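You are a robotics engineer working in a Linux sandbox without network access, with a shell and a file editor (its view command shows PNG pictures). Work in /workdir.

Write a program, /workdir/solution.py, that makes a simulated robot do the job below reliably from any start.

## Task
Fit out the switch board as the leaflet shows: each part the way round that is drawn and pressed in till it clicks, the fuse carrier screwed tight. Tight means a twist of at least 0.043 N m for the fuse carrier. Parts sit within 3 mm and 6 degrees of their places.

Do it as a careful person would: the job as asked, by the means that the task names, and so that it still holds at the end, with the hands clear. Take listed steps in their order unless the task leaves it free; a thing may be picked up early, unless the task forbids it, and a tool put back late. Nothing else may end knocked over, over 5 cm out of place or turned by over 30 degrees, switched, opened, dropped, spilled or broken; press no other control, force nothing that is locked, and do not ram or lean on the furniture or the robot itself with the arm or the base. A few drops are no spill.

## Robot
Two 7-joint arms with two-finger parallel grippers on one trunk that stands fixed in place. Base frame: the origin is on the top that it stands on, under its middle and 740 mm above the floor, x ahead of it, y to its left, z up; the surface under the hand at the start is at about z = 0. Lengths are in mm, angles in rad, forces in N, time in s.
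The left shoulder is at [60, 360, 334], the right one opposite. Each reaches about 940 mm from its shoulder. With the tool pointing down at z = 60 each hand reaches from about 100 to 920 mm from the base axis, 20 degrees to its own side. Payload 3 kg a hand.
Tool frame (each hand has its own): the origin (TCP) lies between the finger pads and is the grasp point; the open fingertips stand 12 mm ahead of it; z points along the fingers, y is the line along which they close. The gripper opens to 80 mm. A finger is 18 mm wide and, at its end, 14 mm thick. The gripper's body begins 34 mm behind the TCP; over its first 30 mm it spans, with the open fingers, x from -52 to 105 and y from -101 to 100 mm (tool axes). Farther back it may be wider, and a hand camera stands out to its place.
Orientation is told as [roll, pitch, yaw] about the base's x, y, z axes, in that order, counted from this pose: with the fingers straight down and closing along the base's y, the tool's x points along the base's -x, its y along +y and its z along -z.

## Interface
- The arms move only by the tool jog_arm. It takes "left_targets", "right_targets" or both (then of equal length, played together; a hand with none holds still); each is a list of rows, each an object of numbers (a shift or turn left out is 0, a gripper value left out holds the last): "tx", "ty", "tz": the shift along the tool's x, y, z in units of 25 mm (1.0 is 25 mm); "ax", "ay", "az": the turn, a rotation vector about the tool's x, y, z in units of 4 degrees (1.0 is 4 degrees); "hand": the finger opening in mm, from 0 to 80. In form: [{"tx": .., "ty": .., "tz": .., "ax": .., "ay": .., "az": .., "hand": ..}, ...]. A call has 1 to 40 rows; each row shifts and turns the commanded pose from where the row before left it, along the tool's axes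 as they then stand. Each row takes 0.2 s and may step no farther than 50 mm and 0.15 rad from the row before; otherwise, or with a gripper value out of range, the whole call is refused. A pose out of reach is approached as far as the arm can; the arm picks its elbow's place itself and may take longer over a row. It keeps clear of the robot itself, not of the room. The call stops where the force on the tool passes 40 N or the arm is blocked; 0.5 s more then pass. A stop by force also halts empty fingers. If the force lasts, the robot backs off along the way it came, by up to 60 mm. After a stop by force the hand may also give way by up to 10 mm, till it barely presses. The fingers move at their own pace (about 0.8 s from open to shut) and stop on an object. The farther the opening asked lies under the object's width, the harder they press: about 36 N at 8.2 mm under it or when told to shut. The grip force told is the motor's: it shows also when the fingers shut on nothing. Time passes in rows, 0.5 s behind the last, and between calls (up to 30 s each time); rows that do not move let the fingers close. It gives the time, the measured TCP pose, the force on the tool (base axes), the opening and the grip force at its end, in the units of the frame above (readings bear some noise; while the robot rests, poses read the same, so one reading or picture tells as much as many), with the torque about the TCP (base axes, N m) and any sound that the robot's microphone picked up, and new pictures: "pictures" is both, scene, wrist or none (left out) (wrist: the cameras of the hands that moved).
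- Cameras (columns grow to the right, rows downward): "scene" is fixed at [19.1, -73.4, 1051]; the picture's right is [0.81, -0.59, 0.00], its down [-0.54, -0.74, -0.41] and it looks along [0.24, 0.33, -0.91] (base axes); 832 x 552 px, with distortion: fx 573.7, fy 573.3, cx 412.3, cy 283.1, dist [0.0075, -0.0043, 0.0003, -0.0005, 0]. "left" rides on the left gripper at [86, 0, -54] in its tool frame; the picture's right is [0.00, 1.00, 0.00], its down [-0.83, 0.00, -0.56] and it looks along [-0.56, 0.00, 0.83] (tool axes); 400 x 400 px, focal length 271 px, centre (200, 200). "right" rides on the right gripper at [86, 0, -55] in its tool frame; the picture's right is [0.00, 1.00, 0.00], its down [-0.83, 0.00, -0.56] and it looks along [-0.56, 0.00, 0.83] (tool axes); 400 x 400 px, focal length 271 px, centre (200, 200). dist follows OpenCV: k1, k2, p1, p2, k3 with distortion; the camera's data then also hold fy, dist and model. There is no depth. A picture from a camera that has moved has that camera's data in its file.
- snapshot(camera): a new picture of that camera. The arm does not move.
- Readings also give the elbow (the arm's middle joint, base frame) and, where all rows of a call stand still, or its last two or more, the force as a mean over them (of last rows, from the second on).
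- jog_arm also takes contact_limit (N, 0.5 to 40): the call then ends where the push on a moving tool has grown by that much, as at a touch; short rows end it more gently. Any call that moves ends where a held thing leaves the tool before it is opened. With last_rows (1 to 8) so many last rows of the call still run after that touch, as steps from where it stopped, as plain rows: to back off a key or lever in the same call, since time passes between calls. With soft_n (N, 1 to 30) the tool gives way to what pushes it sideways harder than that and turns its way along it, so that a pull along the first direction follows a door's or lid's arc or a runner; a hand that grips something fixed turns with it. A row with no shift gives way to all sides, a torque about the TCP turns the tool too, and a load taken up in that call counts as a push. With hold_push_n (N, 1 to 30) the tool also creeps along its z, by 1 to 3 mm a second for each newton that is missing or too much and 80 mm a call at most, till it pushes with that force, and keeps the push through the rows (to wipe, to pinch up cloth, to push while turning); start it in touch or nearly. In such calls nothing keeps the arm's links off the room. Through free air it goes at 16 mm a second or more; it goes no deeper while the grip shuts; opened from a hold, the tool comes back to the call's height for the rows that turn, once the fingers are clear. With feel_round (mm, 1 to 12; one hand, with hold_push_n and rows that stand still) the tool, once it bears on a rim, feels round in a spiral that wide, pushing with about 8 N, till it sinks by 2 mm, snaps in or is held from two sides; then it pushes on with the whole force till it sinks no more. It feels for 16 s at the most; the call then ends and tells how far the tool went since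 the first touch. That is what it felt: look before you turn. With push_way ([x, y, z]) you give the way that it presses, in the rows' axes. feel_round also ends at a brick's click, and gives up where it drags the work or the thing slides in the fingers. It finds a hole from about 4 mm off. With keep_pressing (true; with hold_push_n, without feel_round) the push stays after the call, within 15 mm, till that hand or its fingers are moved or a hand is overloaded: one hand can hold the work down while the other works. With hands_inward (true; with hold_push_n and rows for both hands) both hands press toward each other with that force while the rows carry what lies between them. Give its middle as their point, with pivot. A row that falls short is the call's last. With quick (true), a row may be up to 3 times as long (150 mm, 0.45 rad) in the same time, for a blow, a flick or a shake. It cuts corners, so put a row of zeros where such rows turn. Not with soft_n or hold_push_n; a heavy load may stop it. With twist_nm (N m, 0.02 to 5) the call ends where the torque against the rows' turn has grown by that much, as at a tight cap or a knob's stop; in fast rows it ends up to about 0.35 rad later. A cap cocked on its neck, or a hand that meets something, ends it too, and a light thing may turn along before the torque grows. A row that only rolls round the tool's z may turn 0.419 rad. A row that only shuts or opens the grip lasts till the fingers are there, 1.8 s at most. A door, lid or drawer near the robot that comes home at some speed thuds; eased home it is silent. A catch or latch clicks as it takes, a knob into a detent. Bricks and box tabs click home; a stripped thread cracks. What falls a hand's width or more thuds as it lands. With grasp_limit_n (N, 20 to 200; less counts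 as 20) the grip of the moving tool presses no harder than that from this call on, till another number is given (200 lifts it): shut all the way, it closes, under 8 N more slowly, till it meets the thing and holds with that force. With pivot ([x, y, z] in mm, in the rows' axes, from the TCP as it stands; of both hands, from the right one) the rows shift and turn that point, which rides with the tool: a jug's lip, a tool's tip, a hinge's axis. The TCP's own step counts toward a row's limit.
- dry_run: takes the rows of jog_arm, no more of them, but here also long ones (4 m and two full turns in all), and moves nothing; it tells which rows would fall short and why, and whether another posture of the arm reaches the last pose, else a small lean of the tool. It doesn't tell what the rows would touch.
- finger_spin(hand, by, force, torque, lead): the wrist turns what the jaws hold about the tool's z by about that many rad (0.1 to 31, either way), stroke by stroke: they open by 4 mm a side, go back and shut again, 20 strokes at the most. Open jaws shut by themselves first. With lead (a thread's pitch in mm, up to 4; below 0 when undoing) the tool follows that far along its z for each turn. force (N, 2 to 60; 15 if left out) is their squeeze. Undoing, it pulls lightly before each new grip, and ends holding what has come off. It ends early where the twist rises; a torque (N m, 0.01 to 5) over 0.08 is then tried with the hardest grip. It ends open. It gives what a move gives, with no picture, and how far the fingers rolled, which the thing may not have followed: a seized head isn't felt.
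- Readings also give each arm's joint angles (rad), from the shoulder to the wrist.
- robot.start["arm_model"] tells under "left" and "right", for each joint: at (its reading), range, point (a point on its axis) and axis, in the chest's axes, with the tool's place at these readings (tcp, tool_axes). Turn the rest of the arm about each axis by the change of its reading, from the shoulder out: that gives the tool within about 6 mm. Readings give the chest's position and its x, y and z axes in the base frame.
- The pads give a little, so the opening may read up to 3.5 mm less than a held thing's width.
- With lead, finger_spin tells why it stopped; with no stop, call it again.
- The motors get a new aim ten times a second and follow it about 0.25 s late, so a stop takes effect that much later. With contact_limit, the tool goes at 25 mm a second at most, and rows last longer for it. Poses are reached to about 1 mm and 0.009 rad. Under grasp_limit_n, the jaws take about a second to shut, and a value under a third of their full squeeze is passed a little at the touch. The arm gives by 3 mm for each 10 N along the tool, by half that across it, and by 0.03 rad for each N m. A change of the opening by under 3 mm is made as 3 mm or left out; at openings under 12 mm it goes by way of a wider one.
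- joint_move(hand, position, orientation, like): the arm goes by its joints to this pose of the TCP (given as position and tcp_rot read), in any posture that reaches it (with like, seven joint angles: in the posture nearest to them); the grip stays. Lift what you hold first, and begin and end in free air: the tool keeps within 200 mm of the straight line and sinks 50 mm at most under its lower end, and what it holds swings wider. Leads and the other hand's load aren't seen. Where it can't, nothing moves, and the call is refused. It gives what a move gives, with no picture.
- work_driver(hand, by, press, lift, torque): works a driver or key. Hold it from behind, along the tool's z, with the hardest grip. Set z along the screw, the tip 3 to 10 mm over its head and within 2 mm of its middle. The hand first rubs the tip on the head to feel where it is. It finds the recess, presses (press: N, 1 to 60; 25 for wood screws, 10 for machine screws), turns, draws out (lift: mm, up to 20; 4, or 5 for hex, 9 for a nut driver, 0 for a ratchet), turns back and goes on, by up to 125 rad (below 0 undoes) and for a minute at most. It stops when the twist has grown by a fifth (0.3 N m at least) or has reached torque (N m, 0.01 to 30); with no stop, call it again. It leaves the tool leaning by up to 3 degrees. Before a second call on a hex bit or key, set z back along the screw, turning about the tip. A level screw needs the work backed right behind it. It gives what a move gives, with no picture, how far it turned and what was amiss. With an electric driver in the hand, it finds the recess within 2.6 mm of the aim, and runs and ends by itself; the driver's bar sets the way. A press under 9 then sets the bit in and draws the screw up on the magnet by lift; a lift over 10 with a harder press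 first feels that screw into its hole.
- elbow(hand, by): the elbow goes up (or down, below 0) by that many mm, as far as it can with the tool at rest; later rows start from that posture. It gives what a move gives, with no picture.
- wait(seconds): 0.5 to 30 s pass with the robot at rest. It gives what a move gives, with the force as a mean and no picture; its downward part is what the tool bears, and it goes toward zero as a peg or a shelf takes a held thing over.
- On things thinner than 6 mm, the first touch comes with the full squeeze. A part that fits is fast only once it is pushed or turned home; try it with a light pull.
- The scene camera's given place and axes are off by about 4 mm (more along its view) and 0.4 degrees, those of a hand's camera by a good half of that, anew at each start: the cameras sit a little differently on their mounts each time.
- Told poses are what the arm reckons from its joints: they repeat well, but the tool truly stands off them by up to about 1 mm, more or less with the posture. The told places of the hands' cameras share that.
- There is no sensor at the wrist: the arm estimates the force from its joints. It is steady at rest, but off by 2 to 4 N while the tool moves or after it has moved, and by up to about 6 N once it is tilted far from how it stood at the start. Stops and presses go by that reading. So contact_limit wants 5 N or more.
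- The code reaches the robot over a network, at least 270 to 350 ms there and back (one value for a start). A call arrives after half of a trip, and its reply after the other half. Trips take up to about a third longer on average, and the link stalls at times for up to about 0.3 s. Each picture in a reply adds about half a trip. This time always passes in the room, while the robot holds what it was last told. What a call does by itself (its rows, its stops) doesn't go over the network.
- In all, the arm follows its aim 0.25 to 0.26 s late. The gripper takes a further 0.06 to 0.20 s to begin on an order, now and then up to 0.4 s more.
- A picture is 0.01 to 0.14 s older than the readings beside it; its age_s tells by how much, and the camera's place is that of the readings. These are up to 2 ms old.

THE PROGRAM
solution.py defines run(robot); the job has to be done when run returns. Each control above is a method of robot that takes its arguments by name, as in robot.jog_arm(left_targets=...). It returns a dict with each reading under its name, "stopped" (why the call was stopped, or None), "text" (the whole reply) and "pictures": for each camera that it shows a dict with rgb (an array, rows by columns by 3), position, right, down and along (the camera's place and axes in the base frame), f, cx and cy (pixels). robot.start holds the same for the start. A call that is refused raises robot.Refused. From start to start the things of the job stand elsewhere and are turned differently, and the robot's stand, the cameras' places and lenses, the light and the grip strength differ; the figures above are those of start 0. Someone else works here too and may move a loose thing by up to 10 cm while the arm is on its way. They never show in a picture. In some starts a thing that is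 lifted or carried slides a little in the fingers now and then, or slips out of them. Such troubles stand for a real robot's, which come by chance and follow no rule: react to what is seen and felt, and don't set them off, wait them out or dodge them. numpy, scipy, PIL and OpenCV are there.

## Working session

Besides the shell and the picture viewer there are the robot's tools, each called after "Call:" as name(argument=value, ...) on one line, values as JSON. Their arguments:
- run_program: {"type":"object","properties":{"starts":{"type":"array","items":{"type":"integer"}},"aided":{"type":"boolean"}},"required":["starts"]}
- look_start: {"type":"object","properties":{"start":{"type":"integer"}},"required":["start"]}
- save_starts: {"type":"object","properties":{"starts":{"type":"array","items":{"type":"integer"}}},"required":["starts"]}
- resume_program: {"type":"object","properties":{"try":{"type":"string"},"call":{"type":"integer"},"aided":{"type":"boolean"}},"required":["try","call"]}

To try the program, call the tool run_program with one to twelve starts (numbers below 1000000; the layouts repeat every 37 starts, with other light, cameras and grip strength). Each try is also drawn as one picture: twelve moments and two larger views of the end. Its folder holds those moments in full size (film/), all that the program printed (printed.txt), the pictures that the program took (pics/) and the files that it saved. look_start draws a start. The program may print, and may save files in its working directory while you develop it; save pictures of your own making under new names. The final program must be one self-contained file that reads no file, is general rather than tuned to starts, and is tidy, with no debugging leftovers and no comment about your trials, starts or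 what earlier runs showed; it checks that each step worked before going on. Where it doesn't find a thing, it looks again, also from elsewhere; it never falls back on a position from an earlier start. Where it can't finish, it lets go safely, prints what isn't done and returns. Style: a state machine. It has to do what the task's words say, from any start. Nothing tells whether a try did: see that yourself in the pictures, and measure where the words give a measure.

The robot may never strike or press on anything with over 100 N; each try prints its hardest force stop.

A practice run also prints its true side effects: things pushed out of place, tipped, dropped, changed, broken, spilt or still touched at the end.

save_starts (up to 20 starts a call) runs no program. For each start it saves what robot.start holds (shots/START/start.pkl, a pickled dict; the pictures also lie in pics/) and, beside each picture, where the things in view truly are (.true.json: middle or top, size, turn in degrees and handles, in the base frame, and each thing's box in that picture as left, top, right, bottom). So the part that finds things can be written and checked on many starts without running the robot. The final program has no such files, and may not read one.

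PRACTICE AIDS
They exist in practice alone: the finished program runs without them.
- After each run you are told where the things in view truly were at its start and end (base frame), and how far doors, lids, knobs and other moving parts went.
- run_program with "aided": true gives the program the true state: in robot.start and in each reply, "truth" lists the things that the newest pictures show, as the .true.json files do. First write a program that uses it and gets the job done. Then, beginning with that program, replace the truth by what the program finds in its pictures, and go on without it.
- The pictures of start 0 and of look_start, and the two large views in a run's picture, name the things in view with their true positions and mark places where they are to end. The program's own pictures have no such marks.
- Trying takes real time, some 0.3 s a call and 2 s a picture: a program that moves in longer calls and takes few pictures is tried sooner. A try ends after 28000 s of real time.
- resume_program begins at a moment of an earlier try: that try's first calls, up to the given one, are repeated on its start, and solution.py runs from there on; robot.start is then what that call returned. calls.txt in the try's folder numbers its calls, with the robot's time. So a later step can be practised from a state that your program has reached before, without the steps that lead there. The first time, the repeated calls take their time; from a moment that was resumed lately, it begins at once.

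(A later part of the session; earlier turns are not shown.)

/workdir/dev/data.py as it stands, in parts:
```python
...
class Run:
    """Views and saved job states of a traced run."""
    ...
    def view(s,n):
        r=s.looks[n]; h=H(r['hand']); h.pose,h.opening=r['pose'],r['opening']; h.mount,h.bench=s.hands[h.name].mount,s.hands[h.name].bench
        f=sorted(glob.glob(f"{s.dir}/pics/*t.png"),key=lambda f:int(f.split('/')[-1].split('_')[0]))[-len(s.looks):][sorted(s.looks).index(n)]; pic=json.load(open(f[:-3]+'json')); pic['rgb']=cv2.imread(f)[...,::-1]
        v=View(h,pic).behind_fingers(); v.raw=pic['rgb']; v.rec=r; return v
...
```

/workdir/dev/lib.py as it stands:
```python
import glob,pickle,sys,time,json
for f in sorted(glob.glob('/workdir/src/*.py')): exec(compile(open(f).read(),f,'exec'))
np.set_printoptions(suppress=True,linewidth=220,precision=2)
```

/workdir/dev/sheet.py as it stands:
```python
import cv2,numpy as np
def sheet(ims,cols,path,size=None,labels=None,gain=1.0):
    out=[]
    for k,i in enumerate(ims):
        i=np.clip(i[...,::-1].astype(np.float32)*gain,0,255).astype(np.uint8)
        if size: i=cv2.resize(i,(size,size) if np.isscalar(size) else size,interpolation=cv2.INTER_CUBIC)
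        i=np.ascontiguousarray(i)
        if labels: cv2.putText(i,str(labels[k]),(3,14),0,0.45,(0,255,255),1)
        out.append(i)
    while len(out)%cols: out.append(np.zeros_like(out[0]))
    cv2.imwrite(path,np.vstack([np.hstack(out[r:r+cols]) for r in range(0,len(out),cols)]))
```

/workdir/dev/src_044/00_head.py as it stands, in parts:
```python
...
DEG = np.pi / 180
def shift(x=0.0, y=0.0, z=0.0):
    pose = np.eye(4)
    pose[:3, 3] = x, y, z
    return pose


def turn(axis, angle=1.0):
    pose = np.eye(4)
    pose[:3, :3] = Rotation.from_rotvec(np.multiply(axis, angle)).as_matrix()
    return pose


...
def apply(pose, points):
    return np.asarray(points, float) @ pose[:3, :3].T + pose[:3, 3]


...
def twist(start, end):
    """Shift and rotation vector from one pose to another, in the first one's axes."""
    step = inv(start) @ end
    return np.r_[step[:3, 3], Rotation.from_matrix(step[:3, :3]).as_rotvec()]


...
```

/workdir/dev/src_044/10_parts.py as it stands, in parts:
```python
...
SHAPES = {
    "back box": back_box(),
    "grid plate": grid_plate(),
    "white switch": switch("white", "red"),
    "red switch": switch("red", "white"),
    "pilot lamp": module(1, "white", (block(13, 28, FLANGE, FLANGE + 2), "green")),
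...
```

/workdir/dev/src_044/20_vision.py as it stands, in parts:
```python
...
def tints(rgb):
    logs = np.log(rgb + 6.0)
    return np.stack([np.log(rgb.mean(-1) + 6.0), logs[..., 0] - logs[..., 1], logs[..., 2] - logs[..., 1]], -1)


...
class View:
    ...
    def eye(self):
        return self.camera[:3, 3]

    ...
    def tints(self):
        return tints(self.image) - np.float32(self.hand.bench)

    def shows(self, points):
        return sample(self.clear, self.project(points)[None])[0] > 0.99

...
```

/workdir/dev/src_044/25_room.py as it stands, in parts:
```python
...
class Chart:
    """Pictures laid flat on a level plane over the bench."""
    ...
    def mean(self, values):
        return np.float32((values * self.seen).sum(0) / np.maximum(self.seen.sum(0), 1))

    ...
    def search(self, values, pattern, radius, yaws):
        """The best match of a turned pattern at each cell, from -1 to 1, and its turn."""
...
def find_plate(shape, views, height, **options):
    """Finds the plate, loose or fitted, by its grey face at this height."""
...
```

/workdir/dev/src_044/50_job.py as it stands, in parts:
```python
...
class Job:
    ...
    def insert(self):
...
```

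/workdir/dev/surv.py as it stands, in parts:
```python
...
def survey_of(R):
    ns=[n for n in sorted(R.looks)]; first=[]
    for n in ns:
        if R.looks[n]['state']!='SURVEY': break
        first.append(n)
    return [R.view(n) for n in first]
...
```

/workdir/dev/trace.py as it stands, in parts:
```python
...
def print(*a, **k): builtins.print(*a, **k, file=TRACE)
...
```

```bash
cd /workdir
grep -h "TRIAL" runs/049_start{166,152,159,68,162}/trace.txt | sed -E 's/stopped in row ([0-9]+) \((left|right) hand\): the force on the tool passed its limit at ([0-9]+) N.*/ROW \1 \2 \3 N/' | tr -s ' ' | sed -E 's/ -?0\. / 0 /g' | awk '$2>3 || /ROW/' | grep -v "None" | cut -c1-190; grep -h -m3 TRIAL runs/049_start152/trace.txt | tr -s ' '; grep -h -m1 "TRIAL.*passed" runs/049_start152/trace.txt | tr -s ' '
```

```text
 TRIAL 15 C [-0.34 0.23 -0.69 0 -0. 0 ] [-0.1 -0.2 -0.5 0 -0. 0 ] 39.8 19.5 [ 1.7 -0.4 0.6] 1.8 ROW 3 left 114 N
 TRIAL 46 A [ 1.91 0.47 -0.36 0 0. 0 ] [-0.01 0.3 -0.4 0 -0. 0 ] 39.6 40.9 [1.5 2. 1.2] 1.3 ROW 1 left 119 N
 TRIAL 47 C [-0.71 -0.01 -0.14 0 0. 0.01] [-0.1 -0.4 0 0. 0 0. ] 39.8 9.0 [-0.8 -0.2 0.6] 1.7 ROW 3 left 53 N
 TRIAL 50 A [-0.88 -0.79 0.33 0 0. 0.01] [ 0.31 -0.3 -0.9 0 0. 0 ] 39.6 41.2 [ 0.6 0.3 -0.3] 1.4 ROW 1 left 82 N
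 TRIAL 52 A [-0.83 -0.42 -0.7 0.01 0 0. ] [-0.09 -0.71 -3.1 0 -0.01 0 ] 39.6 40.6 [ 2. 1.8 -1.4] 1.2 ROW 1 left 189 N
 TRIAL 53 B [-1.33 -0.4 -0.3 0 0. -0.01] [ 0.3 0.41 -1.6 0.01 0 -0. ] 39.6 19.0 [ 1.1 2.5 -0.9] 1.5 ROW 1 left 200 N
 TRIAL 63 C [ 1.17 0.96 -0.3 0 0. 0 ] [-0.6 -0.01 -0.3 0.01 0 0. ] 48.6 0.0 [ 0.6 1.3 -1.2] 1.1 ROW 1 left 147 N
 TRIAL 75 C [-1.32 0.72 -0.43 0 -0. 0 ] [ 0.4 0.01 -0.3 0 -0. 0 ] 39.8 21.0 [ 3.4 1.2 -0.1] 1.6 ROW 3 left 40 N
 TRIAL 84 A [-1.7 -0.73 -0.27 0 0. -0.01] [-0.4 -0.02 -0.9 0 -0. 0 ] 39.6 40.8 [-0.2 -0.1 2.5] 1.2 ROW 1 left 161 N
 TRIAL 104 A [ 1.58 -0.73 -1.05 0 0. 0.01] [-0.51 0.67 -4. 0.01 -0.01 0 ] 39.6 40.9 [ 3.5 2.9 -0.1] 1.2 ROW 1 left 157 N
 TRIAL 106 A [-0. -0.2 -0.69 0 0. 0 ] [-0.29 -0.22 0.3 0 -0. 0 ] 40.0 40.8 [3. 1.4 0.4] 1.2 ROW 1 left 171 N
 TRIAL 116 A [ 0.49 -1. -0.58 0 0. -0.01] [-0. 0 0.4 0 0. 0 ] 40.0 40.9 [ 1.2 1.8 -1.5] 1.3 ROW 1 left 118 N
 TRIAL 130 A [ 0.71 0.04 -1.19 0 0. -0.01] [-0.12 0.39 -0.6 0 0. 0 ] 39.6 40.8 [ 1.1 0.7 -0.5] 1.5 ROW 1 left 236 N
 TRIAL 38 A [-0.26 -0.67 0.08 0 0. 0.01] [ 0.2 0.09 -0.3 -0.01 0.01 0 ] 49.6 0.0 [-1.3 -0.6 0.8] 1.2 ROW 1 right 84 N
 TRIAL 42 A [ 0.34 1.17 -0.94 0 -0. 0 ] [-0.21 0.05 -0.9 0 -0. 0 ] 39.5 41.3 [ 0.1 -1.5 2.7] 1.2 ROW 1 right 106 N
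 TRIAL 94 A [ 0.82 0.12 0.72 0 0. -0.01] [-0.19 0.55 -0.9 0 -0. 0 ] 39.5 40.9 [ 0.7 -0.7 0.1] 1.2 ROW 1 right 82 N
 TRIAL 176 A [-0.74 -1.54 -0.94 0 -0. 0 ] [-0.19 -0.37 -0.8 0 0. 0 ] 42.8 0.1 [-0.2 -0.8 0 ] 1.2 ROW 1 right 62 N
 TRIAL 177 B [ 0.68 0.94 0.6 0 -0. -0.01] [ 0.29 -0.11 -0.8 0 0. 0 ] 40.6 8.0 [ 0.6 -0.9 -0.1] 1.5 ROW 1 right 177 N
 TRIAL 192 A [-0.61 0.91 -0.2 0 0. 0.01] [ 0.64 0.1 -1.5 -0.01 0 -0. ] 39.5 40.8 [1.3 0.4 1.2] 1.2 ROW 1 right 174 N
 TRIAL 199 C [ 0.66 -1.01 -0.49 0 0. 0 ] [ 0.55 -0.31 -0.4 0 0. 0 ] 39.8 23.2 [ 0.1 -0.1 1.9] 1.6 ROW 4 right 114 N
 TRIAL 214 A [-0.38 -0.72 0 -0. 0 0.01] [ 0 0. -0.3 0 -0. 0 ] 39.5 40.4 [-0.1 -1.5 1.7] 1.1 ROW 1 right 40 N
 TRIAL 244 A [ 0.92 1.45 -0.19 0 -0. 0 ] [ 0.12 -0.43 -1.8 0 -0. 0 ] 39.5 40.8 [ 1.4 -0.5 -0.4] 1.2 ROW 1 right 117 N
 TRIAL 252 A [ 1.24 0.85 -0.16 0 0. -0.01] [-0.02 0.01 -1.8 -0.01 0 -0.01] 39.5 41.0 [ 1.9 -1.7 1. ] 1.1 ROW 1 right 103 N
 TRIAL 16 A [-1.4 0.91 -0.03 0 0. 0 ] [-0.29 0.21 -0.1 0 -0. 0 ] 43.8 0.2 [-1.8 1.1 -0.2] 1.4 ROW 1 left 89 N
 TRIAL 48 A [ 0.09 0.15 0.21 0 -0. 0 ] [ 0.1 -0.1 0.4 0 0. 0 ] 40.0 38.9 [-0.5 0.9 0 ] 1.3 ROW 1 left 110 N
 TRIAL 93 B [-0. -1.5 -0.36 0 -0. 0.01] [ 93.19 109.45 -209.66 -0.39 0.22 0.03] 80.1 0.1 [ 9.4 3.9 -8.7] 1.7 ROW 1 left 3358 N
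 TRIAL 21 B [-1.14 -1.27 -0.71 0 -0. 0 ] [-0.32 0.02 0 -0. 0 -0. ] 42.7 0.0 [-1.5 -0.1 0.2] 1.6 ROW 1 left 121 N
 TRIAL 226 A [-0.3 -0.99 -0.58 0 0. 0.01] [-0.93 -0.63 -1.61 0 -0. 0.01] 39.6 35.8 [ 0.4 0.4 -0.2] 1.1 ROW 1 left 135 N
 TRIAL 227 C [-1.04 0.61 0.3 0 -0. -0.01] [ 0.35 0.22 0.5 0 0. 0 ] 49.9 0.1 [ 0.6 -0.6 0.6] 1.8 ROW 4 left 80 N
 TRIAL 275 C [-1.26 0.07 -0.28 0 -0. 0.01] [-0.25 -0.19 -0.5 0 -0. 0 ] 39.7 20.9 [1.3 0.4 0.8] 1.8 ROW 3 left 106 N
 TRIAL 38 A [-0.26 -0.67 0.08 0 0. 0.01] [ 0.07 -0.13 -1.4 0 -0. 0 ] 42.2 2.8 [-0.8 0.3 1.3] 1.2 ROW 1 right 43 N
 TRIAL 40 A [-2.01 -0.87 -0.92 0 -0. 0 ] [ 0.34 -0.63 -1.7 0 -0.01 0 ] 39.4 37.2 [ 0.1 -0.2 3. ] 1.2 ROW 1 right 55 N
 TRIAL 52 A [-0.83 -0.42 -0.7 0.01 0 0. ] [ 0.1 -0.03 -0.2 0 -0. 0 ] 39.4 37.2 [2. 0.3 4.5] 1.1 ROW 1 right 51 N
 TRIAL 62 A [ 0.1 -0.18 0.17 0 -0. 0 ] [ 0.1 -0.03 -0.7 0 -0. 0 ] 39.7 36.6 [ 1.5 -0.4 4.3] 1.1 ROW 1 right 92 N
 TRIAL 93 B [-0. -1.5 -0.36 0 -0. 0.01] [ 0.93 -0.36 -0.2 0 -0. 0 ] 40.0 3.8 [ 0.7 -1. 0.4] 1.6 ROW 1 right 40 N
 TRIAL 106 A [-0. -0.2 -0.69 0 0. 0 ] [ 0.09 -0.04 -0.2 0 -0. 0.01] 39.7 36.4 [ 2.5 -0.1 1. ] 1.1 ROW 1 right 40 N
 TRIAL 122 A [ 1.73 0.39 -0.66 0 0. -0.01] [ 0.43 -0.58 -0.9 0 -0. 0 ] 39.4 37.6 [ 0.4 -0.5 1.8] 1.3 ROW 1 right 118 N
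 TRIAL 126 A [ 0.26 -1.27 0.85 0 -0. 0.01] [ 0.64 0.29 0.11 -0.01 -0.01 0 ] 40.0 37.0 [ 0 -0.2 -0.5] 1.1 ROW 1 right 73 N
 TRIAL 127 C [-0.89 1.37 -1.17 0 0. 0.01] [-0.06 -0.72 -0.6 0 0. 0 ] 40.6 20.3 [-1.7 -0.4 2.5] 1.5 ROW 3 right 126 N
 TRIAL 145 B [-1.04 0.16 -0.16 0 -0. 0.01] [ 0.17 0.15 -0.5 0 0. 0 ] 39.7 18.0 [ 0.4 1.5 -0.1] 1.6 ROW 1 right 40 N
 TRIAL 147 C [ 0.59 0.38 -0.82 0 0. 0 ] [-0. 0 0.4 0 0. 0 ] 40.0 18.2 [ 1.6 -0.4 1.2] 1.6 ROW 3 right 40 N
 TRIAL 170 A [ 0.29 1.7 -0.97 0 -0. -0.01] [ 0.09 -0.04 -0.3 0 -0. -0.01] 39.4 37.2 [ 0.6 -2.1 3.3] 1.2 ROW 1 right 48 N
 TRIAL 172 A [ 1.19 -1.07 -0.22 0 -0. 0.01] [-0.11 0.26 -0.7 0 -0. 0 ] 39.7 37.0 [0.5 0.6 1.3] 1.1 ROW 1 right 70 N
 TRIAL 209 B [ 1.29 1.8 -0.6 0 0. -0.01] [-0.19 0.08 0.3 0 -0. 0 ] 40.0 3.7 [ 1.3 -0.9 1.6] 1.4 ROW 1 right 84 N
 TRIAL 210 A [-0.53 -1.68 0.11 0 -0. 0.01] [-0.02 0.22 0.2 0 0. 0 ] 40.0 37.1 [ 1.5 -0.3 0.8] 1.1 ROW 1 right 60 N
 TRIAL 240 A [-1.7 1.46 -0.82 0 -0. 0 ] [-0.45 0.23 0.2 0 0. 0 ] 40.0 36.8 [0.2 0.7 1.2] 1.2 ROW 1 right 40 N
 TRIAL 278 A [ 1.09 0.18 -0.93 0 0. 0 ] [-0.22 -0.45 -0.7 0 -0. 0 ] 39.7 36.5 [0.4 0.1 0.5] 1.1 ROW 1 right 40 N
 TRIAL 279 C [-0.82 1.34 -0.36 0 -0. -0.01] [ 0.22 -0.01 0.4 0 0. 0 ] 40.0 8.8 [ 0.4 0.5 -1. ] 1.6 ROW 3 right 50 N
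 TRIAL 0 A [ 0.03 0.9 -0.57 0. -0. -0. ] [-0.02 0.14 -1. 0. 0. -0. ] 40.0 40.7 [ 0.2 0.1 -0.3] 1.4 None
 TRIAL 1 B [ 0.76 -1.08 0.65 -0.01 0. 0. ] [-0.21 -0.09 -0.2 0. 0. -0. ] 40.3 19.6 [ 0.9 -0.1 -0.3] 1.8 None
 TRIAL 2 A [-1.2 0.76 -0.39 0. -0. -0. ] [ 0.01 -0.14 0. 0. 0. -0.01] 40.0 40.9 [ 0.6 -0.8 -0.2] 1.4 None
 TRIAL 38 A [-0.26 -0.67 0.08 -0. 0. 0.01] [ 0.2 0.09 -0.3 -0.01 0.01 0. ] 49.6 0.0 [-1.3 -0.6 0.8] 1.2 stopped in row 1 (right hand): the force on the tool passed its limit at 84 N (the readings are from after the stop); the commanded pose is now the measured one
```

```bash
cd /workdir; python3 dev/show.py 049_start158 0 200 -v | cut -c1-200 | head -90
```

```text
== 049_start158
#0 0s RISE grid plate
#2 3s SURVEY grid plate
 things back box 420,130; socket 523,-251; fuse stand 262,385; fan regulator 171,104; white switch 363,-29; pilot lamp 415,-178; fuse holder 210,319; white switch 296,-159; white switch 489,
CHOOSE: no grid plate is in sight
#27 58s RECOVER grid plate
#27 58s SURVEY grid plate
 things back box 420,130; socket 524,-251; fuse stand 263,385; fan regulator 173,103; white switch 363,-30; pilot lamp 416,-178; fuse holder 213,319; white switch 296,-159; white switch 489,
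 way 5.3 back box [421. 130. 25.] right SET_DOWN tilt 0 w 12.0 cpu 11.3
#53 144s FETCH grid plate
 #58 follow back box True [0.6] [-0.48 0.91 -0.47] 0.1 
 #60 follow back box True [0.65] [0.17 0.06 0.21] 0.0 
#63 187s SET_DOWN grid plate
 #66 jog_arm stopped in row 5 (right hand): the force on the tool changed by as much as was asked; the {} F [0.2, -0.4, -4.4] w 11.8
 way 5.0 back box [410. 100. 25.] right SET_DOWN tilt 0 w 12.0 cpu 10.3
#68 203s FETCH grid plate
 #71 follow back box True [0.59] [-0.83 -1. -0.25] 0.1 
 #73 follow back box True [0.6] [ 0.17 -0.03 0.16] 0.0 
#76 225s SET_DOWN grid plate
 way 5.0 back box [410. 101. 25.] right SET_DOWN tilt 0 w 12.0 cpu 7.4
#81 245s FETCH grid plate
 #84 follow back box True [0.57] [-0.06 -1.06 -0.24] 0.1 
 #86 follow back box True [0.6] [0.15 0.05 0.19] 0.0 
#89 264s SET_DOWN grid plate
 #92 jog_arm stopped in row 4 (right hand): the force on the tool changed by as much as was asked; the {} F [0.2, -0.1, -5.3] w 11.8
 way 5.0 back box [410. 100. 25.] right SET_DOWN tilt 0 w 12.0 cpu 11.6
#94 280s FETCH grid plate
 #97 follow back box True [0.59] [ 0.02 0.43 -0.4 ] 0.2 
 #99 follow back box True [0.62] [ 0.14 -0.13 0.32] 0.1 
#102 303s SET_DOWN grid plate
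 #105 jog_arm stopped in row 5 (right hand): the force on the tool changed by as much as was asked; the {} F [-0.3, 0.1, -6.3] w 12.1
 way 5.0 back box [410. 100. 25.] right SET_DOWN tilt 0 w 12.0 cpu 9.8
#107 321s FETCH grid plate
 #110 follow back box True [0.59] [ 0.09 0.43 -0.15] 0.1 
 #112 follow back box True [0.61] [-0.04 -0.09 0.04] 0.0 
#115 342s SET_DOWN grid plate
 #118 jog_arm stopped in row 4 (right hand): the force on the tool changed by as much as was asked; the {} F [3.0, -0.4, -5.3] w 12.1
 way 5.0 back box [410. 100. 25.] right SET_DOWN tilt 0 w 12.0 cpu 7.5
#120 362s FETCH grid plate
 #123 follow back box True [0.59] [-0.65 -0.86 -0.19] 0.1 
 #125 follow back box True [0.6] [0.13 0.1 0.1 ] 0.1 
#128 381s SET_DOWN grid plate
 #131 jog_arm stopped in row 5 (right hand): the force on the tool changed by as much as was asked; the {} F [1.7, -0.6, -5.0] w 12.1
 way 5.0 back box [410. 100. 25.] right SET_DOWN tilt 0 w 12.0 cpu 8.8
#133 398s FETCH grid plate
 #136 follow back box True [0.58] [ 0.58 0.27 -0.09] 0.0 
 #138 follow back box True [0.59] [ 0.31 -0.04 0.03] 0.0 
#141 419s SET_DOWN grid plate
 #144 jog_arm stopped in row 5 (right hand): the force on the tool changed by as much as was asked; the {} F [0.2, -0.7, -5.3] w 12.1
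 way 5.0 back box [410. 100. 25.] right SET_DOWN tilt 0 w 12.0 cpu 10.4
#146 437s FETCH grid plate
 #149 follow back box True [0.58] [-0.18 -0.12 -0.24] 0.2 
 #151 follow back box True [0.62] [-0.04 0.14 0.19] 0.1 
#154 459s SET_DOWN grid plate
 #157 jog_arm stopped in row 4 (right hand): the force on the tool changed by as much as was asked; the {} F [2.3, -1.2, -4.5] w 12.1
 way 5.0 back box [410. 100. 25.] right SET_DOWN tilt 0 w 12.0 cpu 11.8
#159 479s FETCH grid plate
 #162 follow back box True [0.58] [-0.08 -0.02 -0.33] 0.1 
 #164 follow back box True [0.61] [-0.02 0. 0.22] 0.1 
#167 502s SET_DOWN grid plate
 #170 jog_arm stopped in row 5 (right hand): the force on the tool changed by as much as was asked; the {} F [0.8, -0.5, -4.6] w 12.1
CHOOSE: neither hand can bring the grid plate to its seat
#172 523s RECOVER grid plate
#172 523s LOOK_AROUND grid plate
 things socket 524,-251; fuse stand 263,385; fan regulator 173,103; white switch 363,-30; pilot lamp 416,-178; fuse holder 213,319; white switch 296,-159; white switch 489,-21; charging port
CHOOSE: neither hand can bring the grid plate to its seat
#180 535s RECOVER grid plate
#180 535s LOOK_AROUND grid plate
 things socket 524,-251; fuse stand 264,385; fan regulator 173,103; white switch 363,-30; pilot lamp 416,-178; fuse holder 213,319; white switch 296,-159; white switch 489,-21; charging port
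CHOOSE: neither hand can bring the grid plate to its seat
#188 554s RECOVER grid plate
#188 554s LOOK_AROUND grid plate
 things socket 524,-251; fuse stand 263,385; fan regulator 173,103; white switch 363,-30; pilot lamp 416,-178; fuse holder 213,319; white switch 296,-159; white switch 489,-21; charging port
CHOOSE: neither hand can bring the grid plate to its seat
#198 586s RECOVER grid plate
#199 591s SURVEY grid plate
```

```bash
cd /workdir
cat > dev/t72.py <<'E'
import numpy as np,re
np.set_printoptions(precision=2,suppress=True,linewidth=200)
rng=np.random.default_rng(1); P=np.array([rng.uniform(-1,1,6) for _ in range(280)]); S=np.array((1.2,1.0,0.8,0.003,0.003,0.008))
E=np.zeros((5,280))
for k,s in enumerate((166,152,159,68,162)):
    for l in open(f'runs/049_start{s}/trace.txt'):
        m=re.search(r'TRIAL (\d+).*limit at (\d+)',l)
        if m: E[k,int(m[1])]=int(m[2])
    i=np.flatnonzero(E[k]); print(s,'height',np.sort(14-P[i,2]*.8)); print('   x',(P[i,0]*1.2)[np.argsort(-P[i,2])])
D=np.diff(P,axis=0,prepend=0)
for name,V in (('abs',P),('diff',D)):
    for a in range(6):
        o=np.argsort(V[:,a]); print(name,a,[(E[:,c]>0).sum() for c in np.array_split(o,7)])
E
python3 dev/t72.py | sed 's/np.int64//g'
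cat > dev/t73.py <<'E'
import sys; sys.path.insert(0,'dev')
from data import *
r=Run('048_start166'); v=r.view(222); a=np.ascontiguousarray(v.raw[255:375,40:140]); 
n=[n for n in r.looks if r.looks[n]['opening']>79][3]; v=r.view(n); b=np.ascontiguousarray(v.raw[255:375,0:100]); c=np.ascontiguousarray(v.raw[255:375,300:400])
im=np.hstack([a,b,c]); im=np.uint8(255*np.clip(im/150.,0,1)**.7)
cv2.imwrite('dev/o.png',cv2.resize(im,None,fx=5,fy=5,interpolation=cv2.INTER_CUBIC)[...,::-1])
E
python3 dev/t73.py
```

```text
166 height [13.91 14.16 14.17 14.23 14.25 14.39 14.46 14.48 14.5  14.55 14.61 14.64 14.75]
   x [-0.53  0.29  0.46  0.46 -0.16 -1.   -1.04  0.62 -0.46 -0.8   1.02 -0.68  0.32]
152 height [13.82 13.96 14.15 14.2  14.24 14.42 14.49 14.55 14.64 14.79]
   x [ 0.73  0.04 -0.24 -0.21 -0.81  0.05 -1.09 -0.17  0.85  0.17]
159 height [14.19 14.54 14.68]
   x [-0.95  0.41 -0.78]
68 height [14.25 14.35 14.45 14.55]
   x [-0.65 -0.94 -0.44  0.38]
162 height [13.52 13.91 13.93 14.02 14.16 14.2  14.26 14.42 14.45 14.47 14.49 14.56 14.62 14.64 14.65 14.68 14.69 14.78]
   x [ 0.77 -0.07 -0.71  0.45  0.29  0.66  0.72 -1.11 -0.85  0.86 -1.09 -0.16  0.11 -0.68 -0.92 -0.78 -0.12 -0.25]
abs 0 [(9), (8), (6), (8), (9), (5), (3)]
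abs 1 [(6), (12), (7), (7), (6), (5), (5)]
abs 2 [(16), (13), (11), (4), (3), (1), (0)]
abs 3 [(9), (3), (8), (11), (7), (3), (7)]
abs 4 [(9), (6), (4), (6), (8), (9), (6)]
abs 5 [(10), (3), (4), (8), (3), (7), (13)]
diff 0 [(7), (10), (7), (6), (6), (6), (6)]
diff 1 [(7), (10), (6), (6), (5), (7), (7)]
diff 2 [(10), (16), (10), (5), (4), (1), (2)]
diff 3 [(9), (9), (7), (6), (6), (3), (8)]
diff 4 [(8), (6), (5), (6), (10), (7), (6)]
diff 5 [(9), (3), (3), (8), (8), (5), (12)]
```

View /workdir/dev/o.png

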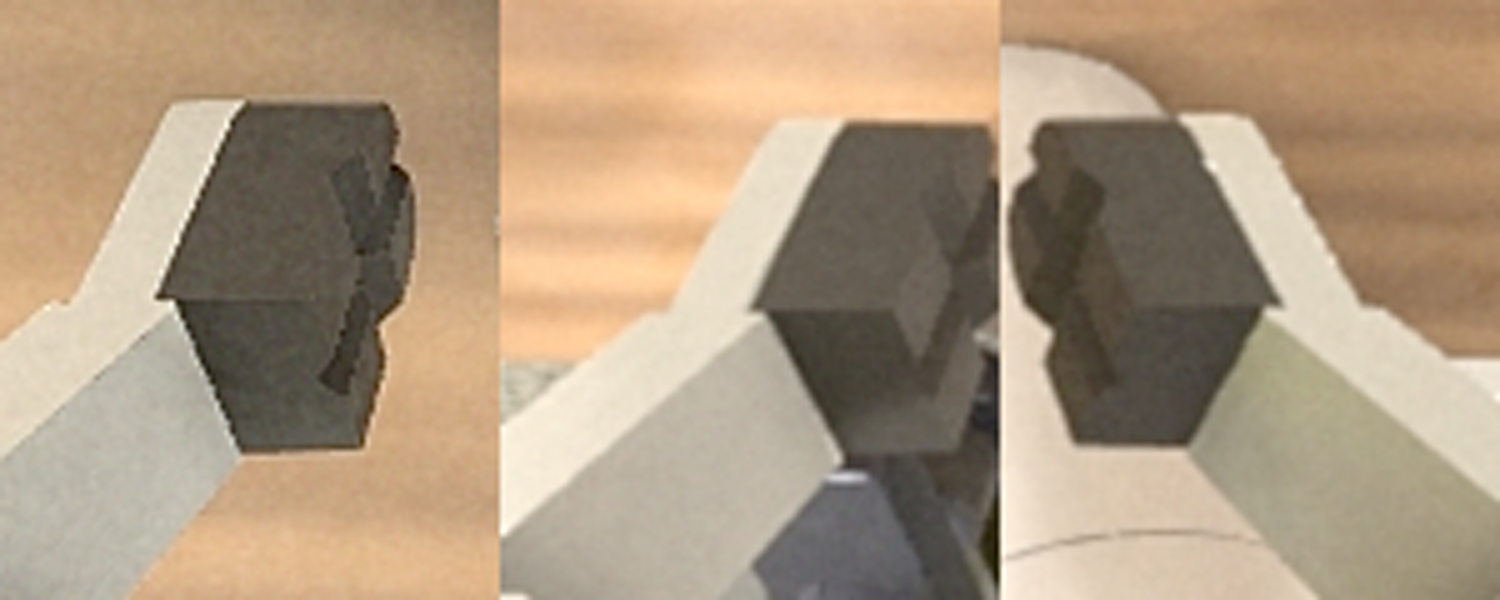

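```bash
cd /workdir; sed -n 280,306p src/25_room.py; cat src/20_vision.py; cat dev/surv.py
```

```text
def locate(shape, chart, values, pattern, views, height, tilts=(np.eye(4),), slack=ON_BENCH):
    """The pose of the box, the plate or the board among the likely places in a chart, or None."""
    scores, yaws = chart.search(values, pattern, 135, np.arange(0, 180, 3) * DEG)
    found = []
    for cell in itertools.islice(chart.peaks(scores, 0.1, 15), 4):
        guess = shift(*chart.points[cell][:2], height) @ turn(Z, yaws[cell])
        near = [view for view in views if view.shows(apply(guess, shape.corners)).mean() > 0.2]
        if near:
            found += [fit(shape, guess @ tilt @ half, near, slack) for tilt in tilts for half in spins(2)]
    pose, support = max(found, key=lambda result: result[1], default=(None, 0))
    return pose if support > 0.43 else None


def find_box(views):
    """Finds the box by the shaded walls inside its rim."""
    chart = Chart(views, BOX_HEIGHT)
    brightness, red, blue = np.moveaxis(chart.tints, -1, 0)
    shaded = (chart.seen & (brightness < -0.6) & (red - blue > 0.15)).any(0)

    def rim(u, v):
        beyond = beyond_plate(u, v)
        return 1.0 * ((beyond < -WALL) & (beyond > -WALL - 9)) - ((beyond > 3 - WALL) & (beyond < -1))

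    return locate(SHAPES["back box"], chart, (2.0 * shaded - 1) * chart.known, rim, views, 0)


# ----------------------------------------------------------------------------
# Pictures
# ----------------------------------------------------------------------------

# The tints that each paint passes through: lit, shaded, then in gloss or bounced light.
# A tint is three logarithms relative to the bench: brightness, red to green, blue to green.
PAINTS = {
    "table": ((0.2, 0.01, -0.01), (-0.55, 0.03, -0.03), (-0.3, -0.07, 0.07), (0.1, -0.06, 0.06)),
    "wood": ((-0.08, 0.06, 0.0), (-1.05, 0.23, -0.3), (-1.6, 0.1, 0.0), (-2.3, 0.0, 0.14)),
    "tan": ((0.4, -0.01, -0.17), (-0.65, 0.09, -0.3)),
    "dark": ((-0.3, -0.23, 0.23), (-1.4, -0.11, 0.09), (-1.9, 0.0, 0.0), (-1.15, 0.02, -0.03)),
    "grey": ((0.5, -0.25, 0.25), (-0.6, -0.2, 0.18)),
    "steel": ((0.6, -0.2, 0.18), (-0.1, -0.19, 0.15)),
    "white": ((0.95, -0.22, 0.2), (-0.1, -0.16, 0.13), (0.3, -0.22, 0.2)),
    "red": ((0.1, 0.8, 0.17), (-0.75, 0.95, -0.05)),
    "blue": ((0.15, -0.6, 0.75), (-0.85, -0.45, 0.68)),
    "green": ((-0.2, -0.85, -0.35), (-0.95, -0.72, -0.55), (-0.85, -0.65, -0.22), (0.1, -0.45, 0.05)),
    "orange": ((0.3, 0.39, -0.55), (-0.6, 0.47, -0.8), (-1.05, 0.5, -0.86), (-0.1, 0.38, -0.45)),
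    "yellow": ((0.4, -0.07, -0.65), (-0.7, 0.0, -0.58)),
}


def tints(rgb):
    logs = np.log(rgb + 6.0)
    return np.stack([np.log(rgb.mean(-1) + 6.0), logs[..., 0] - logs[..., 1], logs[..., 2] - logs[..., 1]], -1)


def likeness(tint, paint):
    """How well tints match a paint in any light, from 0 to 1."""
    stops = np.float32(PAINTS[paint])
    vivid = norm(stops[:2, 1:].mean(0) - (-0.2, 0.18))
    spread = np.float32([0.17, *[0.05 + 0.16 * max(vivid - 0.3, 0)] * 2])
    squares = np.inf
    for start, end in zip(stops, stops[1:]):
        offset, span = (tint - start) / spread, (end - start) / spread
        offset -= np.clip(offset @ span / (span @ span), 0, 1)[..., None] * span
        squares = np.minimum(squares, (offset ** 2).sum(-1))
    return (1 + squares / 6) ** -2.5


def sample(image, pixels):
    """An image's values at an array of (column, row) places; 0 outside."""
    return cv2.remap(image, np.float32(pixels), None, cv2.INTER_LINEAR)


def fill_hull(image, pixels, value):
    cv2.fillConvexPoly(image, cv2.convexHull(np.int32(np.clip(pixels, -2000, 2000) * 16)), value, shift=4)


class View:
    """One picture of a hand's camera."""

    def __init__(self, hand, picture):
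        self.hand, self.tool, self.opening = hand, hand.pose, hand.opening
        self.told = frame(picture["right"], picture["down"], picture["along"], picture["position"])
        self.focal, self.centre = picture["f"], np.array([picture["cx"], picture["cy"]]) - 0.5
        self.image = cv2.GaussianBlur(np.float32(picture["rgb"]), (0, 0), 0.7)
        self.clear = np.ones(self.image.shape[:2], np.float32)
        self.depth = self.explained = self.open = None

    @property
    def camera(self):
        return self.told @ self.hand.mount

    @property
    def eye(self):
        return self.camera[:3, 3]

    def project(self, points):
        local = apply(inv(self.camera), points)
        return local[..., :2] / np.maximum(local[..., 2:], 1.0) * self.focal + self.centre

    def behind(self, *solids):
        """This picture without what convex solids hide."""
        mask, view = np.ones_like(self.clear), copy.copy(self)
        for points in solids:
            fill_hull(mask, self.project(points), 0)
        view.clear = self.clear * cv2.erode(mask, np.ones((5, 5)))
        return view

    def behind_fingers(self):
        return self.behind(*[apply(self.tool, points) for points in finger_solids(self.opening)])

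    def against(self, things, furniture):
        """This picture with the depth of what each pixel should show, how well it does, and where no furniture is."""
        view, size = copy.copy(self), self.clear.shape
        pixels = np.indices(size).reshape(2, -1)[::-1].T
        rays = unit(np.c_[(pixels - self.centre) / self.focal, np.ones(len(pixels))]) @ self.camera[:3, :3].T
        depth, paints = self.eye[2] / np.maximum(-rays[:, 2], 0.01), np.full(len(rays), "table", "U8")
        for thing in things:
            met = np.flatnonzero(thing.obstacle().hides(self.eye + rays * depth[:, None], self.eye))
            for some in np.array_split(met, len(met) // 3000 + 1):
                reach, paint, _ = thing.shape.cast(apply(inv(thing.pose), self.eye), rays[some] @ thing.pose[:3, :3])
                nearer = reach < depth[some]
                depth[some[nearer]], paints[some[nearer]] = reach[nearer], paint[nearer]
        tint, paints = self.tints(), paints.reshape(size)
        covered = np.any([box.hides(self.eye + rays * depth[:, None], self.eye) for box in furniture], 0)
        view.depth = np.float32(depth.reshape(size))
        view.open = self.clear * ~covered.reshape(size)
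        view.explained = np.max([likeness(tint, paint) * cv2.dilate(np.uint8(paints == paint), np.ones((3, 3)))
                                 for paint in PAINTS], 0)
        return view

    def tints(self):
        return tints(self.image) - np.float32(self.hand.bench)

    def shows(self, points):
        return sample(self.clear, self.project(points)[None])[0] > 0.99

    def tints_at(self, points):
        """Tints relative to the bench at a grid of points, and which of them are in sight."""
        pixels = self.project(points)
        return tints(sample(self.image, pixels)) - np.float32(self.hand.bench), sample(self.clear, pixels) > 0.99

    def shows_bench(self, place):
        tint, _ = self.tints_at(place + np.array([[X, -X, Y, -Y]]) * 3)
        return likeness(tint, "table").min() > 0.4

    def shade(self, paints, upward):
        """The colours that faces of these paints should have, by how far they face upward."""
        lit, shaded = np.array([PAINTS[paint][:2] for paint in paints]).reshape(-1, 2, 3).transpose(1, 0, 2)
        tint = shaded + (lit - shaded) * np.clip(upward, 0, 1)[:, None] + self.hand.bench
        ratios = np.exp(tint[:, [1, 1, 2]] * (1, 0, 1))
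        return ratios / ratios.mean(1, keepdims=True) * np.exp(tint[:, :1])


def bench_tint(views):
    """The tint of the bench before the robot, as one camera sees it."""
    points = np.stack(np.broadcast_arrays(np.arange(140, 430, 4.0)[:, None], np.arange(-330, 360, 4.0), 0.0), -1)
    pixels = [view.project(points) for view in views]
    tint = np.vstack([tints(sample(view.image, at))[sample(view.clear, at) > 0.99] for view, at in zip(views, pixels)])
    warmth = tint[:, 1] - tint[:, 2]
    return np.median(tint[abs(warmth - np.percentile(warmth, 60)) < 0.13], 0)


def calibrate(hand, views):
    """Learns how a hand's camera sees the bench, and from the finger pads how it sits on its mount."""
    hand.bench, hand.mount = bench_tint(views), np.eye(4)
    view = copy.copy(views[0])
    view.image, view.clear = np.median([each.image for each in views], 0), np.ones_like(view.clear)
    starts = [view.tool @ shift(x, y) for x in (-5, 0, 5) for y in (-3, 3)]
    pose, _ = best_fit(PADS, starts, [view], (8, 8, 8, 1e-4, 1e-4, 1e-4), view.tool, (14, 9, 5, 3, 2, 2), "white")
    pose, support = fit(PADS, pose, [view], (3, 3, 3, 0.003, 0.003, 0.003), view.tool, (2, 2), "white")
    if support > 0.45:
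        hand.mount = inv(view.told) @ view.tool @ inv(pose) @ view.told


def find_edges(shape, pose, view, reach, backdrop):
    """For each edge point in sight: where it is, how far off it shows (px), how clearly, and px per mm of shift."""
    eye = apply(inv(pose), view.eye)
    point, tangent, n1, n2 = shape.edges.transpose(1, 0, 2)
    rays = point - eye
    across = unit(np.cross(rays, tangent))
    sharp = ((n1 * n2).sum(1) < 0.8) | ((rays * n1).sum(1) * (rays * n2).sum(1) < 0)
    chosen = sharp & view.shows(apply(pose, point)) & (abs((unit(rays) * tangent).sum(1)) < 0.95)
    chosen[chosen] = shape.cast(eye, rays[chosen])[0] > 1 - 0.15 / norm(rays[chosen])
    point, across, rays = point[chosen], across[chosen], rays[chosen]
    if not len(point):
        return np.zeros((0, 3)), np.zeros(0), np.zeros(0), np.zeros((0, 3))
    colours, outline = [], False
    for side in (-0.3, 0.3):
        depth, paints, normals = shape.cast(eye, rays + side * across)
        missed = np.isinf(depth)
        colours.append(view.shade(np.where(missed, backdrop or "table", paints),
                                  np.where(missed, 0.75, normals @ pose[2, :3])))
        outline = outline | missed
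    step = colours[1] - colours[0]
    hue = colours[1] / colours[1].mean(1, keepdims=True) - colours[0] / colours[0].mean(1, keepdims=True)
    step = np.where((outline & (norm(hue) > 0.55))[:, None], 50 * hue, step)
    unsure = (outline & (backdrop is None)) | (norm(step) < 15)
    useful = outline | ~unsure
    places = apply(pose, point)
    pixels = view.project(places)
    rates = np.stack([view.project(places + 0.01 * axis) - pixels for axis in (X, Y, Z)], 1) / 0.01
    along = unit(np.einsum("ni,nij->nj", tangent[chosen] @ pose[:3, :3].T, rates))
    normal = along[:, ::-1] * (-1, 1)
    normal *= np.sign(np.einsum("ni,nij,nj->n", across @ pose[:3, :3].T, rates, normal))[:, None]
    offsets = np.arange(-reach - 1, reach + 1.01, 0.5)
    line = pixels[:, None] + normal[:, None] * offsets[:, None]
    profile = sum(sample(view.image, line + k * along[:, None]) for k in (-1, 0, 1)) / 3
    slope = profile[:, 2:] - profile[:, :-2]
    slope = np.where(unsure[:, None], norm(slope), (slope * unit(step)[:, None]).sum(-1))
    before, middle, after, offsets = slope[:, :-2], slope[:, 1:-1], slope[:, 2:], offsets[2:-2]
    peaks = np.where((middle >= before) & (middle > after), np.maximum(middle, 0), 0)
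    best = np.arange(len(peaks)), (peaks * np.exp(-(offsets / reach) ** 2)).argmax(1)
    fine = 0.25 * (before - after)[best] / np.minimum((before - 2 * middle + after)[best], -1e-6)
    useful &= sample(view.clear, line).min(1) > 0.99
    found = (places, offsets[best[1]] + np.clip(fine, -0.25, 0.25), np.minimum(peaks[best] / 12, 1) ** 2,
             np.einsum("nij,nj->ni", rates, normal))
    return tuple(values[useful] for values in found)


def fit(shape, guess, views, slack, axes=np.eye(4), reaches=(6, 4, 3, 2, 2, 1.5, 1.5), backdrop="table"):
    """The pose near a guess whose edges match the pictures, and the share of edges that do.

    slack tells how far the guess may be off along and about the given axes.
    """
    pivot = axes.copy()
    pivot[:3, 3] = apply(guess, shape.middle)
    stiffness, change, pose, support = 1 / np.square(slack), np.zeros(6), guess, 0.0
    for reach in reaches:
        found = [find_edges(shape, pose, view, reach, backdrop) for view in views]
        places, offsets, clearness, rates = (np.concatenate(column) for column in zip(*found))
        if len(places) < 8:
            return guess, 0.0
        rates = rates @ pivot[:3, :3]
        jacobian = np.c_[rates, np.cross(apply(inv(pivot), places) - change[:3], rates)]
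        step = np.zeros(6)
        for scale in (reach / 2, reach / 3, reach / 4):
            weighted = jacobian.T * clearness / (1 + ((offsets - jacobian @ step) / scale) ** 2)
            step = np.linalg.solve(weighted @ jacobian + np.diag(stiffness), weighted @ offsets - stiffness * change)
        change += step
        pose = moved(pivot, change) @ inv(pivot) @ guess
        support = np.mean((abs(offsets - jacobian @ step) < 0.8) & (clearness > 0.1))
    return pose, support


def best_fit(shape, guesses, *arguments, **options):
    return max((fit(shape, guess, *arguments, **options) for guess in guesses), key=lambda result: result[1])


def rate_guesses(guesses, views, cell, surround, offsets=np.zeros((1, 3)), radius=40.0):
    """How well painted (shape, pose) guesses, shifted by each offset, match the pictures.

    Gives the matching area in mm^2 (less what contradicts), and the area of each guess.
    surround tells how much it counts that the backdrop shows round a guess.
    """
    middle = np.mean([apply(pose, shape.middle) for shape, pose in guesses], 0)
    paints = ["table", *sorted({paint for shape, _ in guesses for _, paint in shape.solids})]
    half = int(radius / cell)
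    wide = half + int(norm(offsets).max() / cell) + 1
    scores, areas = np.zeros((len(guesses), len(offsets))), np.zeros(len(guesses))
    for view in views:
        ahead = unit(middle - view.eye)
        right = unit(np.cross(view.camera[:3, 1], ahead))
        sight, distance = frame(right, np.cross(ahead, right), ahead, view.eye), norm(middle - view.eye)
        steps = np.arange(-wide, wide + 1) * cell
        patch = apply(sight, np.stack(np.broadcast_arrays(steps, steps[:, None], distance), -1))
        tint, seen = view.tints_at(patch)
        likes = np.array([likeness(tint, paint) for paint in paints])
        if view.explained is not None:
            likes[0] = sample(view.explained, view.project(patch))
            seen &= sample(view.depth, view.project(patch)) > distance - 10
        likes /= np.maximum(likes.max(0), 0.25)
        gains = likes - likes[0] - (1 - np.maximum(likes, likes[0])) / 2
        gains[0] = surround * (likes[0] - 1)
        windows = np.lib.stride_tricks.sliding_window_view(np.float32(gains * seen), (2 * half + 1,) * 2, (1, 2))
        column, row = np.round(offsets @ sight[:3, :2] / cell).astype(int).T + wide - half
        labels = np.zeros((len(guesses), 2 * half + 1, 2 * half + 1), np.uint8)
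        for label, (shape, pose) in zip(labels, guesses):
            placing = inv(sight) @ pose
            height = inv(placing)[2, 3]
            for points, paint in sorted(shape.solids, key=lambda solid: -abs(solid[0][:, 2].mean() - height)):
                local = apply(placing, points)
                fill_hull(label, local[:, :2] / local[:, 2:] * distance / cell + half, paints.index(paint) + 1)
            label[(cv2.dilate(label, np.ones((2 * round(3 / cell) + 1,) * 2)) > 0) & (label == 0)] = 1
        for k, window in enumerate(windows):
            scores += np.float32(labels == k + 1).reshape(len(labels), -1) @ window[row, column].reshape(len(row), -1).T
        areas += (labels > 1).sum((1, 2))
    return scores * cell ** 2 / len(views), areas * cell ** 2 / len(views)


"""offline survey test: surv.py run-prefixes [-v]"""
exec(open('dev/data.py').read())
import time
def survey_of(R):
    ns=[n for n in sorted(R.looks)]; first=[]
    for n in ns:
        if R.looks[n]['state']!='SURVEY': break
        first.append(n)
    return [R.view(n) for n in first]
def fresh(vs):
    room=Room([(60,360,334),(60,-360,334)],(0,0,1100))
    room.find_big_parts(vs,[]); room.chart_furniture(vs); room.clutter=room.find_small_parts(vs,[]); return room
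def test(name):
    R=Run(name); vs=survey_of(R); t0=time.time(); room=fresh(vs); T={}
    for v in vs:
        for t in v.rec['truth'] or []: T[t['name'],tuple(t['centre'])]=t
    out=[]; left=list(SMALL_PARTS)+BIG_PARTS[:2]
    for t in room.things:
        left.remove(t.kind); d,tr=min(((norm(np.array(x['centre'])-t.middle),x) for x in T.values() if NM.get(x['name'],x['name']) in SHAPES),key=lambda a:a[0]); n,P=true_pose(tr)
        ang=np.arccos(np.clip(P[:3,2]@t.pose[:3,2],-1,1))/DEG
        if d>25: out.append('GHOST? %s %s'%(t.kind,t.middle[:2].round()))
        elif n!=t.kind: out.append('%s IS %s'%(t.kind,n))
        elif d>4.5 or ang>12: out.append('%s off %.0f %.0f'%(t.kind,d,ang))
    feet=[(l.pose@shift(-l.half[0],0,l.half[2]))[:2,3] for l in room.leaflets[1:]]
    se=[min((f-(np.array(x['centre'][:2])-(96,0)) for f in feet),key=norm).round().tolist() for x in T.values() if x['name'] in('leaflet','key chart')]
    caps=[x['centre'] for x in T.values() if x['name']=='key cap' and x['centre'][1]>-420]
    miss=sum(min(o.distance(np.array(c)) for o in room.clutter)>3 for c in caps)
    print(name,'%.0fs'%(time.time()-t0),'sheets',len(feet),se,'caps missed %d/%d'%(miss,len(caps)),'clutter',len(room.clutter),out,'MISSING %s'%left if left else '')
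    return room,vs
if __name__=='__main__':
    for a in sys.argv[1:]:
        for d in sorted(glob.glob(f'runs/{a}*')): test(d.split('/')[-1])
```

```bash
cd /workdir; cat > dev/t74.py <<'E'
__name__='x'
exec(open('dev/surv.py').read())
rows=[]
for name in ('048_start158','049_start158'):
    R=Run(name); vs=survey_of(R); print(name,[(h.name,h.bench,twist(np.eye(4),h.mount)) for h in R.hands.values()])
    chart=Chart(vs,16.); grey = (chart.tints[..., 0] > -0.1) & (chart.tints[..., 1] - chart.tints[..., 2] < -0.28)
    f0=fit
    def fit(shape,guess,near,*a,**k):
        r=f0(shape,guess,near,*a,**k); print('  fit',guess[:3,3],np.arctan2(guess[1,0],guess[0,0])/DEG,len(near),r[0][:3,3],'%.2f'%r[1],[round(f0(shape,r[0],[v],*a)[1],2) for v in near]); return r
    print(find_plate(SHAPES['grid plate'],vs,16.) is not None); fit=f0
    P=shift(402,392,16)@turn(Z,75*DEG)
    near=[v for v in vs if v.shows(apply(P,SHAPES['grid plate'].corners)).mean()>.2]
    rows.append(np.hstack([v.raw for v in near[:4]]))
cv2.imwrite('dev/o.png',np.vstack(rows)[...,::-1])
E
python3 dev/t74.py | sed 's/np.float64//g'
```

```text
048_start158 [('right', array([ 4.66,  0.24, -0.3 ], dtype=float32), array([ 2.61,  1.87,  3.43, -0.  ,  0.  ,  0.  ])), ('left', array([ 4.54,  0.28, -0.29], dtype=float32), array([-0.19,  0.  , -1.27,  0.  , -0.  , -0.  ]))]
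  fit [402. 391.  16.] 75.0 5 [402.79 391.73  15.96] 0.42 [(0.82), (0.74), (0.67), (0.8), (0.76)]
  fit [402. 391.  16.] -105.0 5 [402.78 391.74  16.01] 0.42 [(0.8), (0.71), (0.68), (0.77), (0.73)]
  fit [ 57. 352.  16.] 45.00000000000001 3 [ 56.56 353.4   15.99] 0.05 [(0.07), (0.07), (0.07)]
  fit [ 57. 352.  16.] -135.0 3 [ 56.62 353.47  15.99] 0.05 [(0.07), (0.08), (0.07)]
  fit [399. 376.  16.] 75.0 5 [398.37 374.78  15.22] 0.20 [(0.56), (0.48), (0.35), (0.37), (0.37)]
  fit [399. 376.  16.] -105.0 5 [398.37 374.79  15.22] 0.20 [(0.56), (0.48), (0.37), (0.37), (0.36)]
  fit [ 48. 364.  16.] 92.99999999999999 3 [ 54.41 363.15  15.97] 0.05 [(0.1), (0.11), (0.07)]
  fit [ 48. 364.  16.] -87.00000000000001 3 [ 54.23 362.97  15.96] 0.05 [(0.11), (0.11), (0.07)]
False
049_start158 [('right', array([ 4.67,  0.24, -0.3 ], dtype=float32), array([ 2.54,  2.18,  3.52, -0.  ,  0.  ,  0.  ])), ('left', array([ 4.57,  0.28, -0.29], dtype=float32), array([ 0.01,  0.34, -1.3 ,  0.  , -0.  , -0.  ]))]
  fit [402. 391.  16.] 75.0 11 [402.12 392.01  17.64] 0.44 [(0.82), (0.74), (0.66), (0.8), (0.76), (0.74), (0.84), (0.78), (0.81), (0.85), (0.81)]
  fit [402. 391.  16.] -105.0 11 [402.21 391.97  17.63] 0.43 [(0.81), (0.71), (0.67), (0.77), (0.73), (0.74), (0.83), (0.74), (0.8), (0.83), (0.8)]
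  fit [399. 376.  16.] 75.0 11 [397.31 372.58  14.16] 0.20 [(0.52), (0.47), (0.33), (0.53), (0.49), (0.73), (0.5), (0.59), (0.52), (0.55), (0.41)]
  fit [399. 376.  16.] -105.0 11 [397.37 372.78  14.13] 0.19 [(0.51), (0.47), (0.35), (0.54), (0.5), (0.72), (0.5), (0.59), (0.51), (0.55), (0.4)]
  fit [393. 358.  16.] 75.0 10 [393.6  358.72  15.06] 0.18 [(0.3), (0.33), (0.34), (0.31), (0.41), (0.31), (0.38), (0.5), (0.44), (0.21)]
  fit [393. 358.  16.] -105.0 10 [393.6  358.7   15.08] 0.18 [(0.29), (0.33), (0.33), (0.29), (0.41), (0.31), (0.37), (0.5), (0.43), (0.21)]
  fit [ 48. 364.  16.] 92.99999999999999 5 [ 54.29 363.77  15.91] 0.06 [(0.11), (0.11), (0.07), (0.09), (0.1)]
  fit [ 48. 364.  16.] -87.00000000000001 5 [ 54.1  363.83  15.92] 0.06 [(0.11), (0.11), (0.07), (0.1), (0.1)]
True
```

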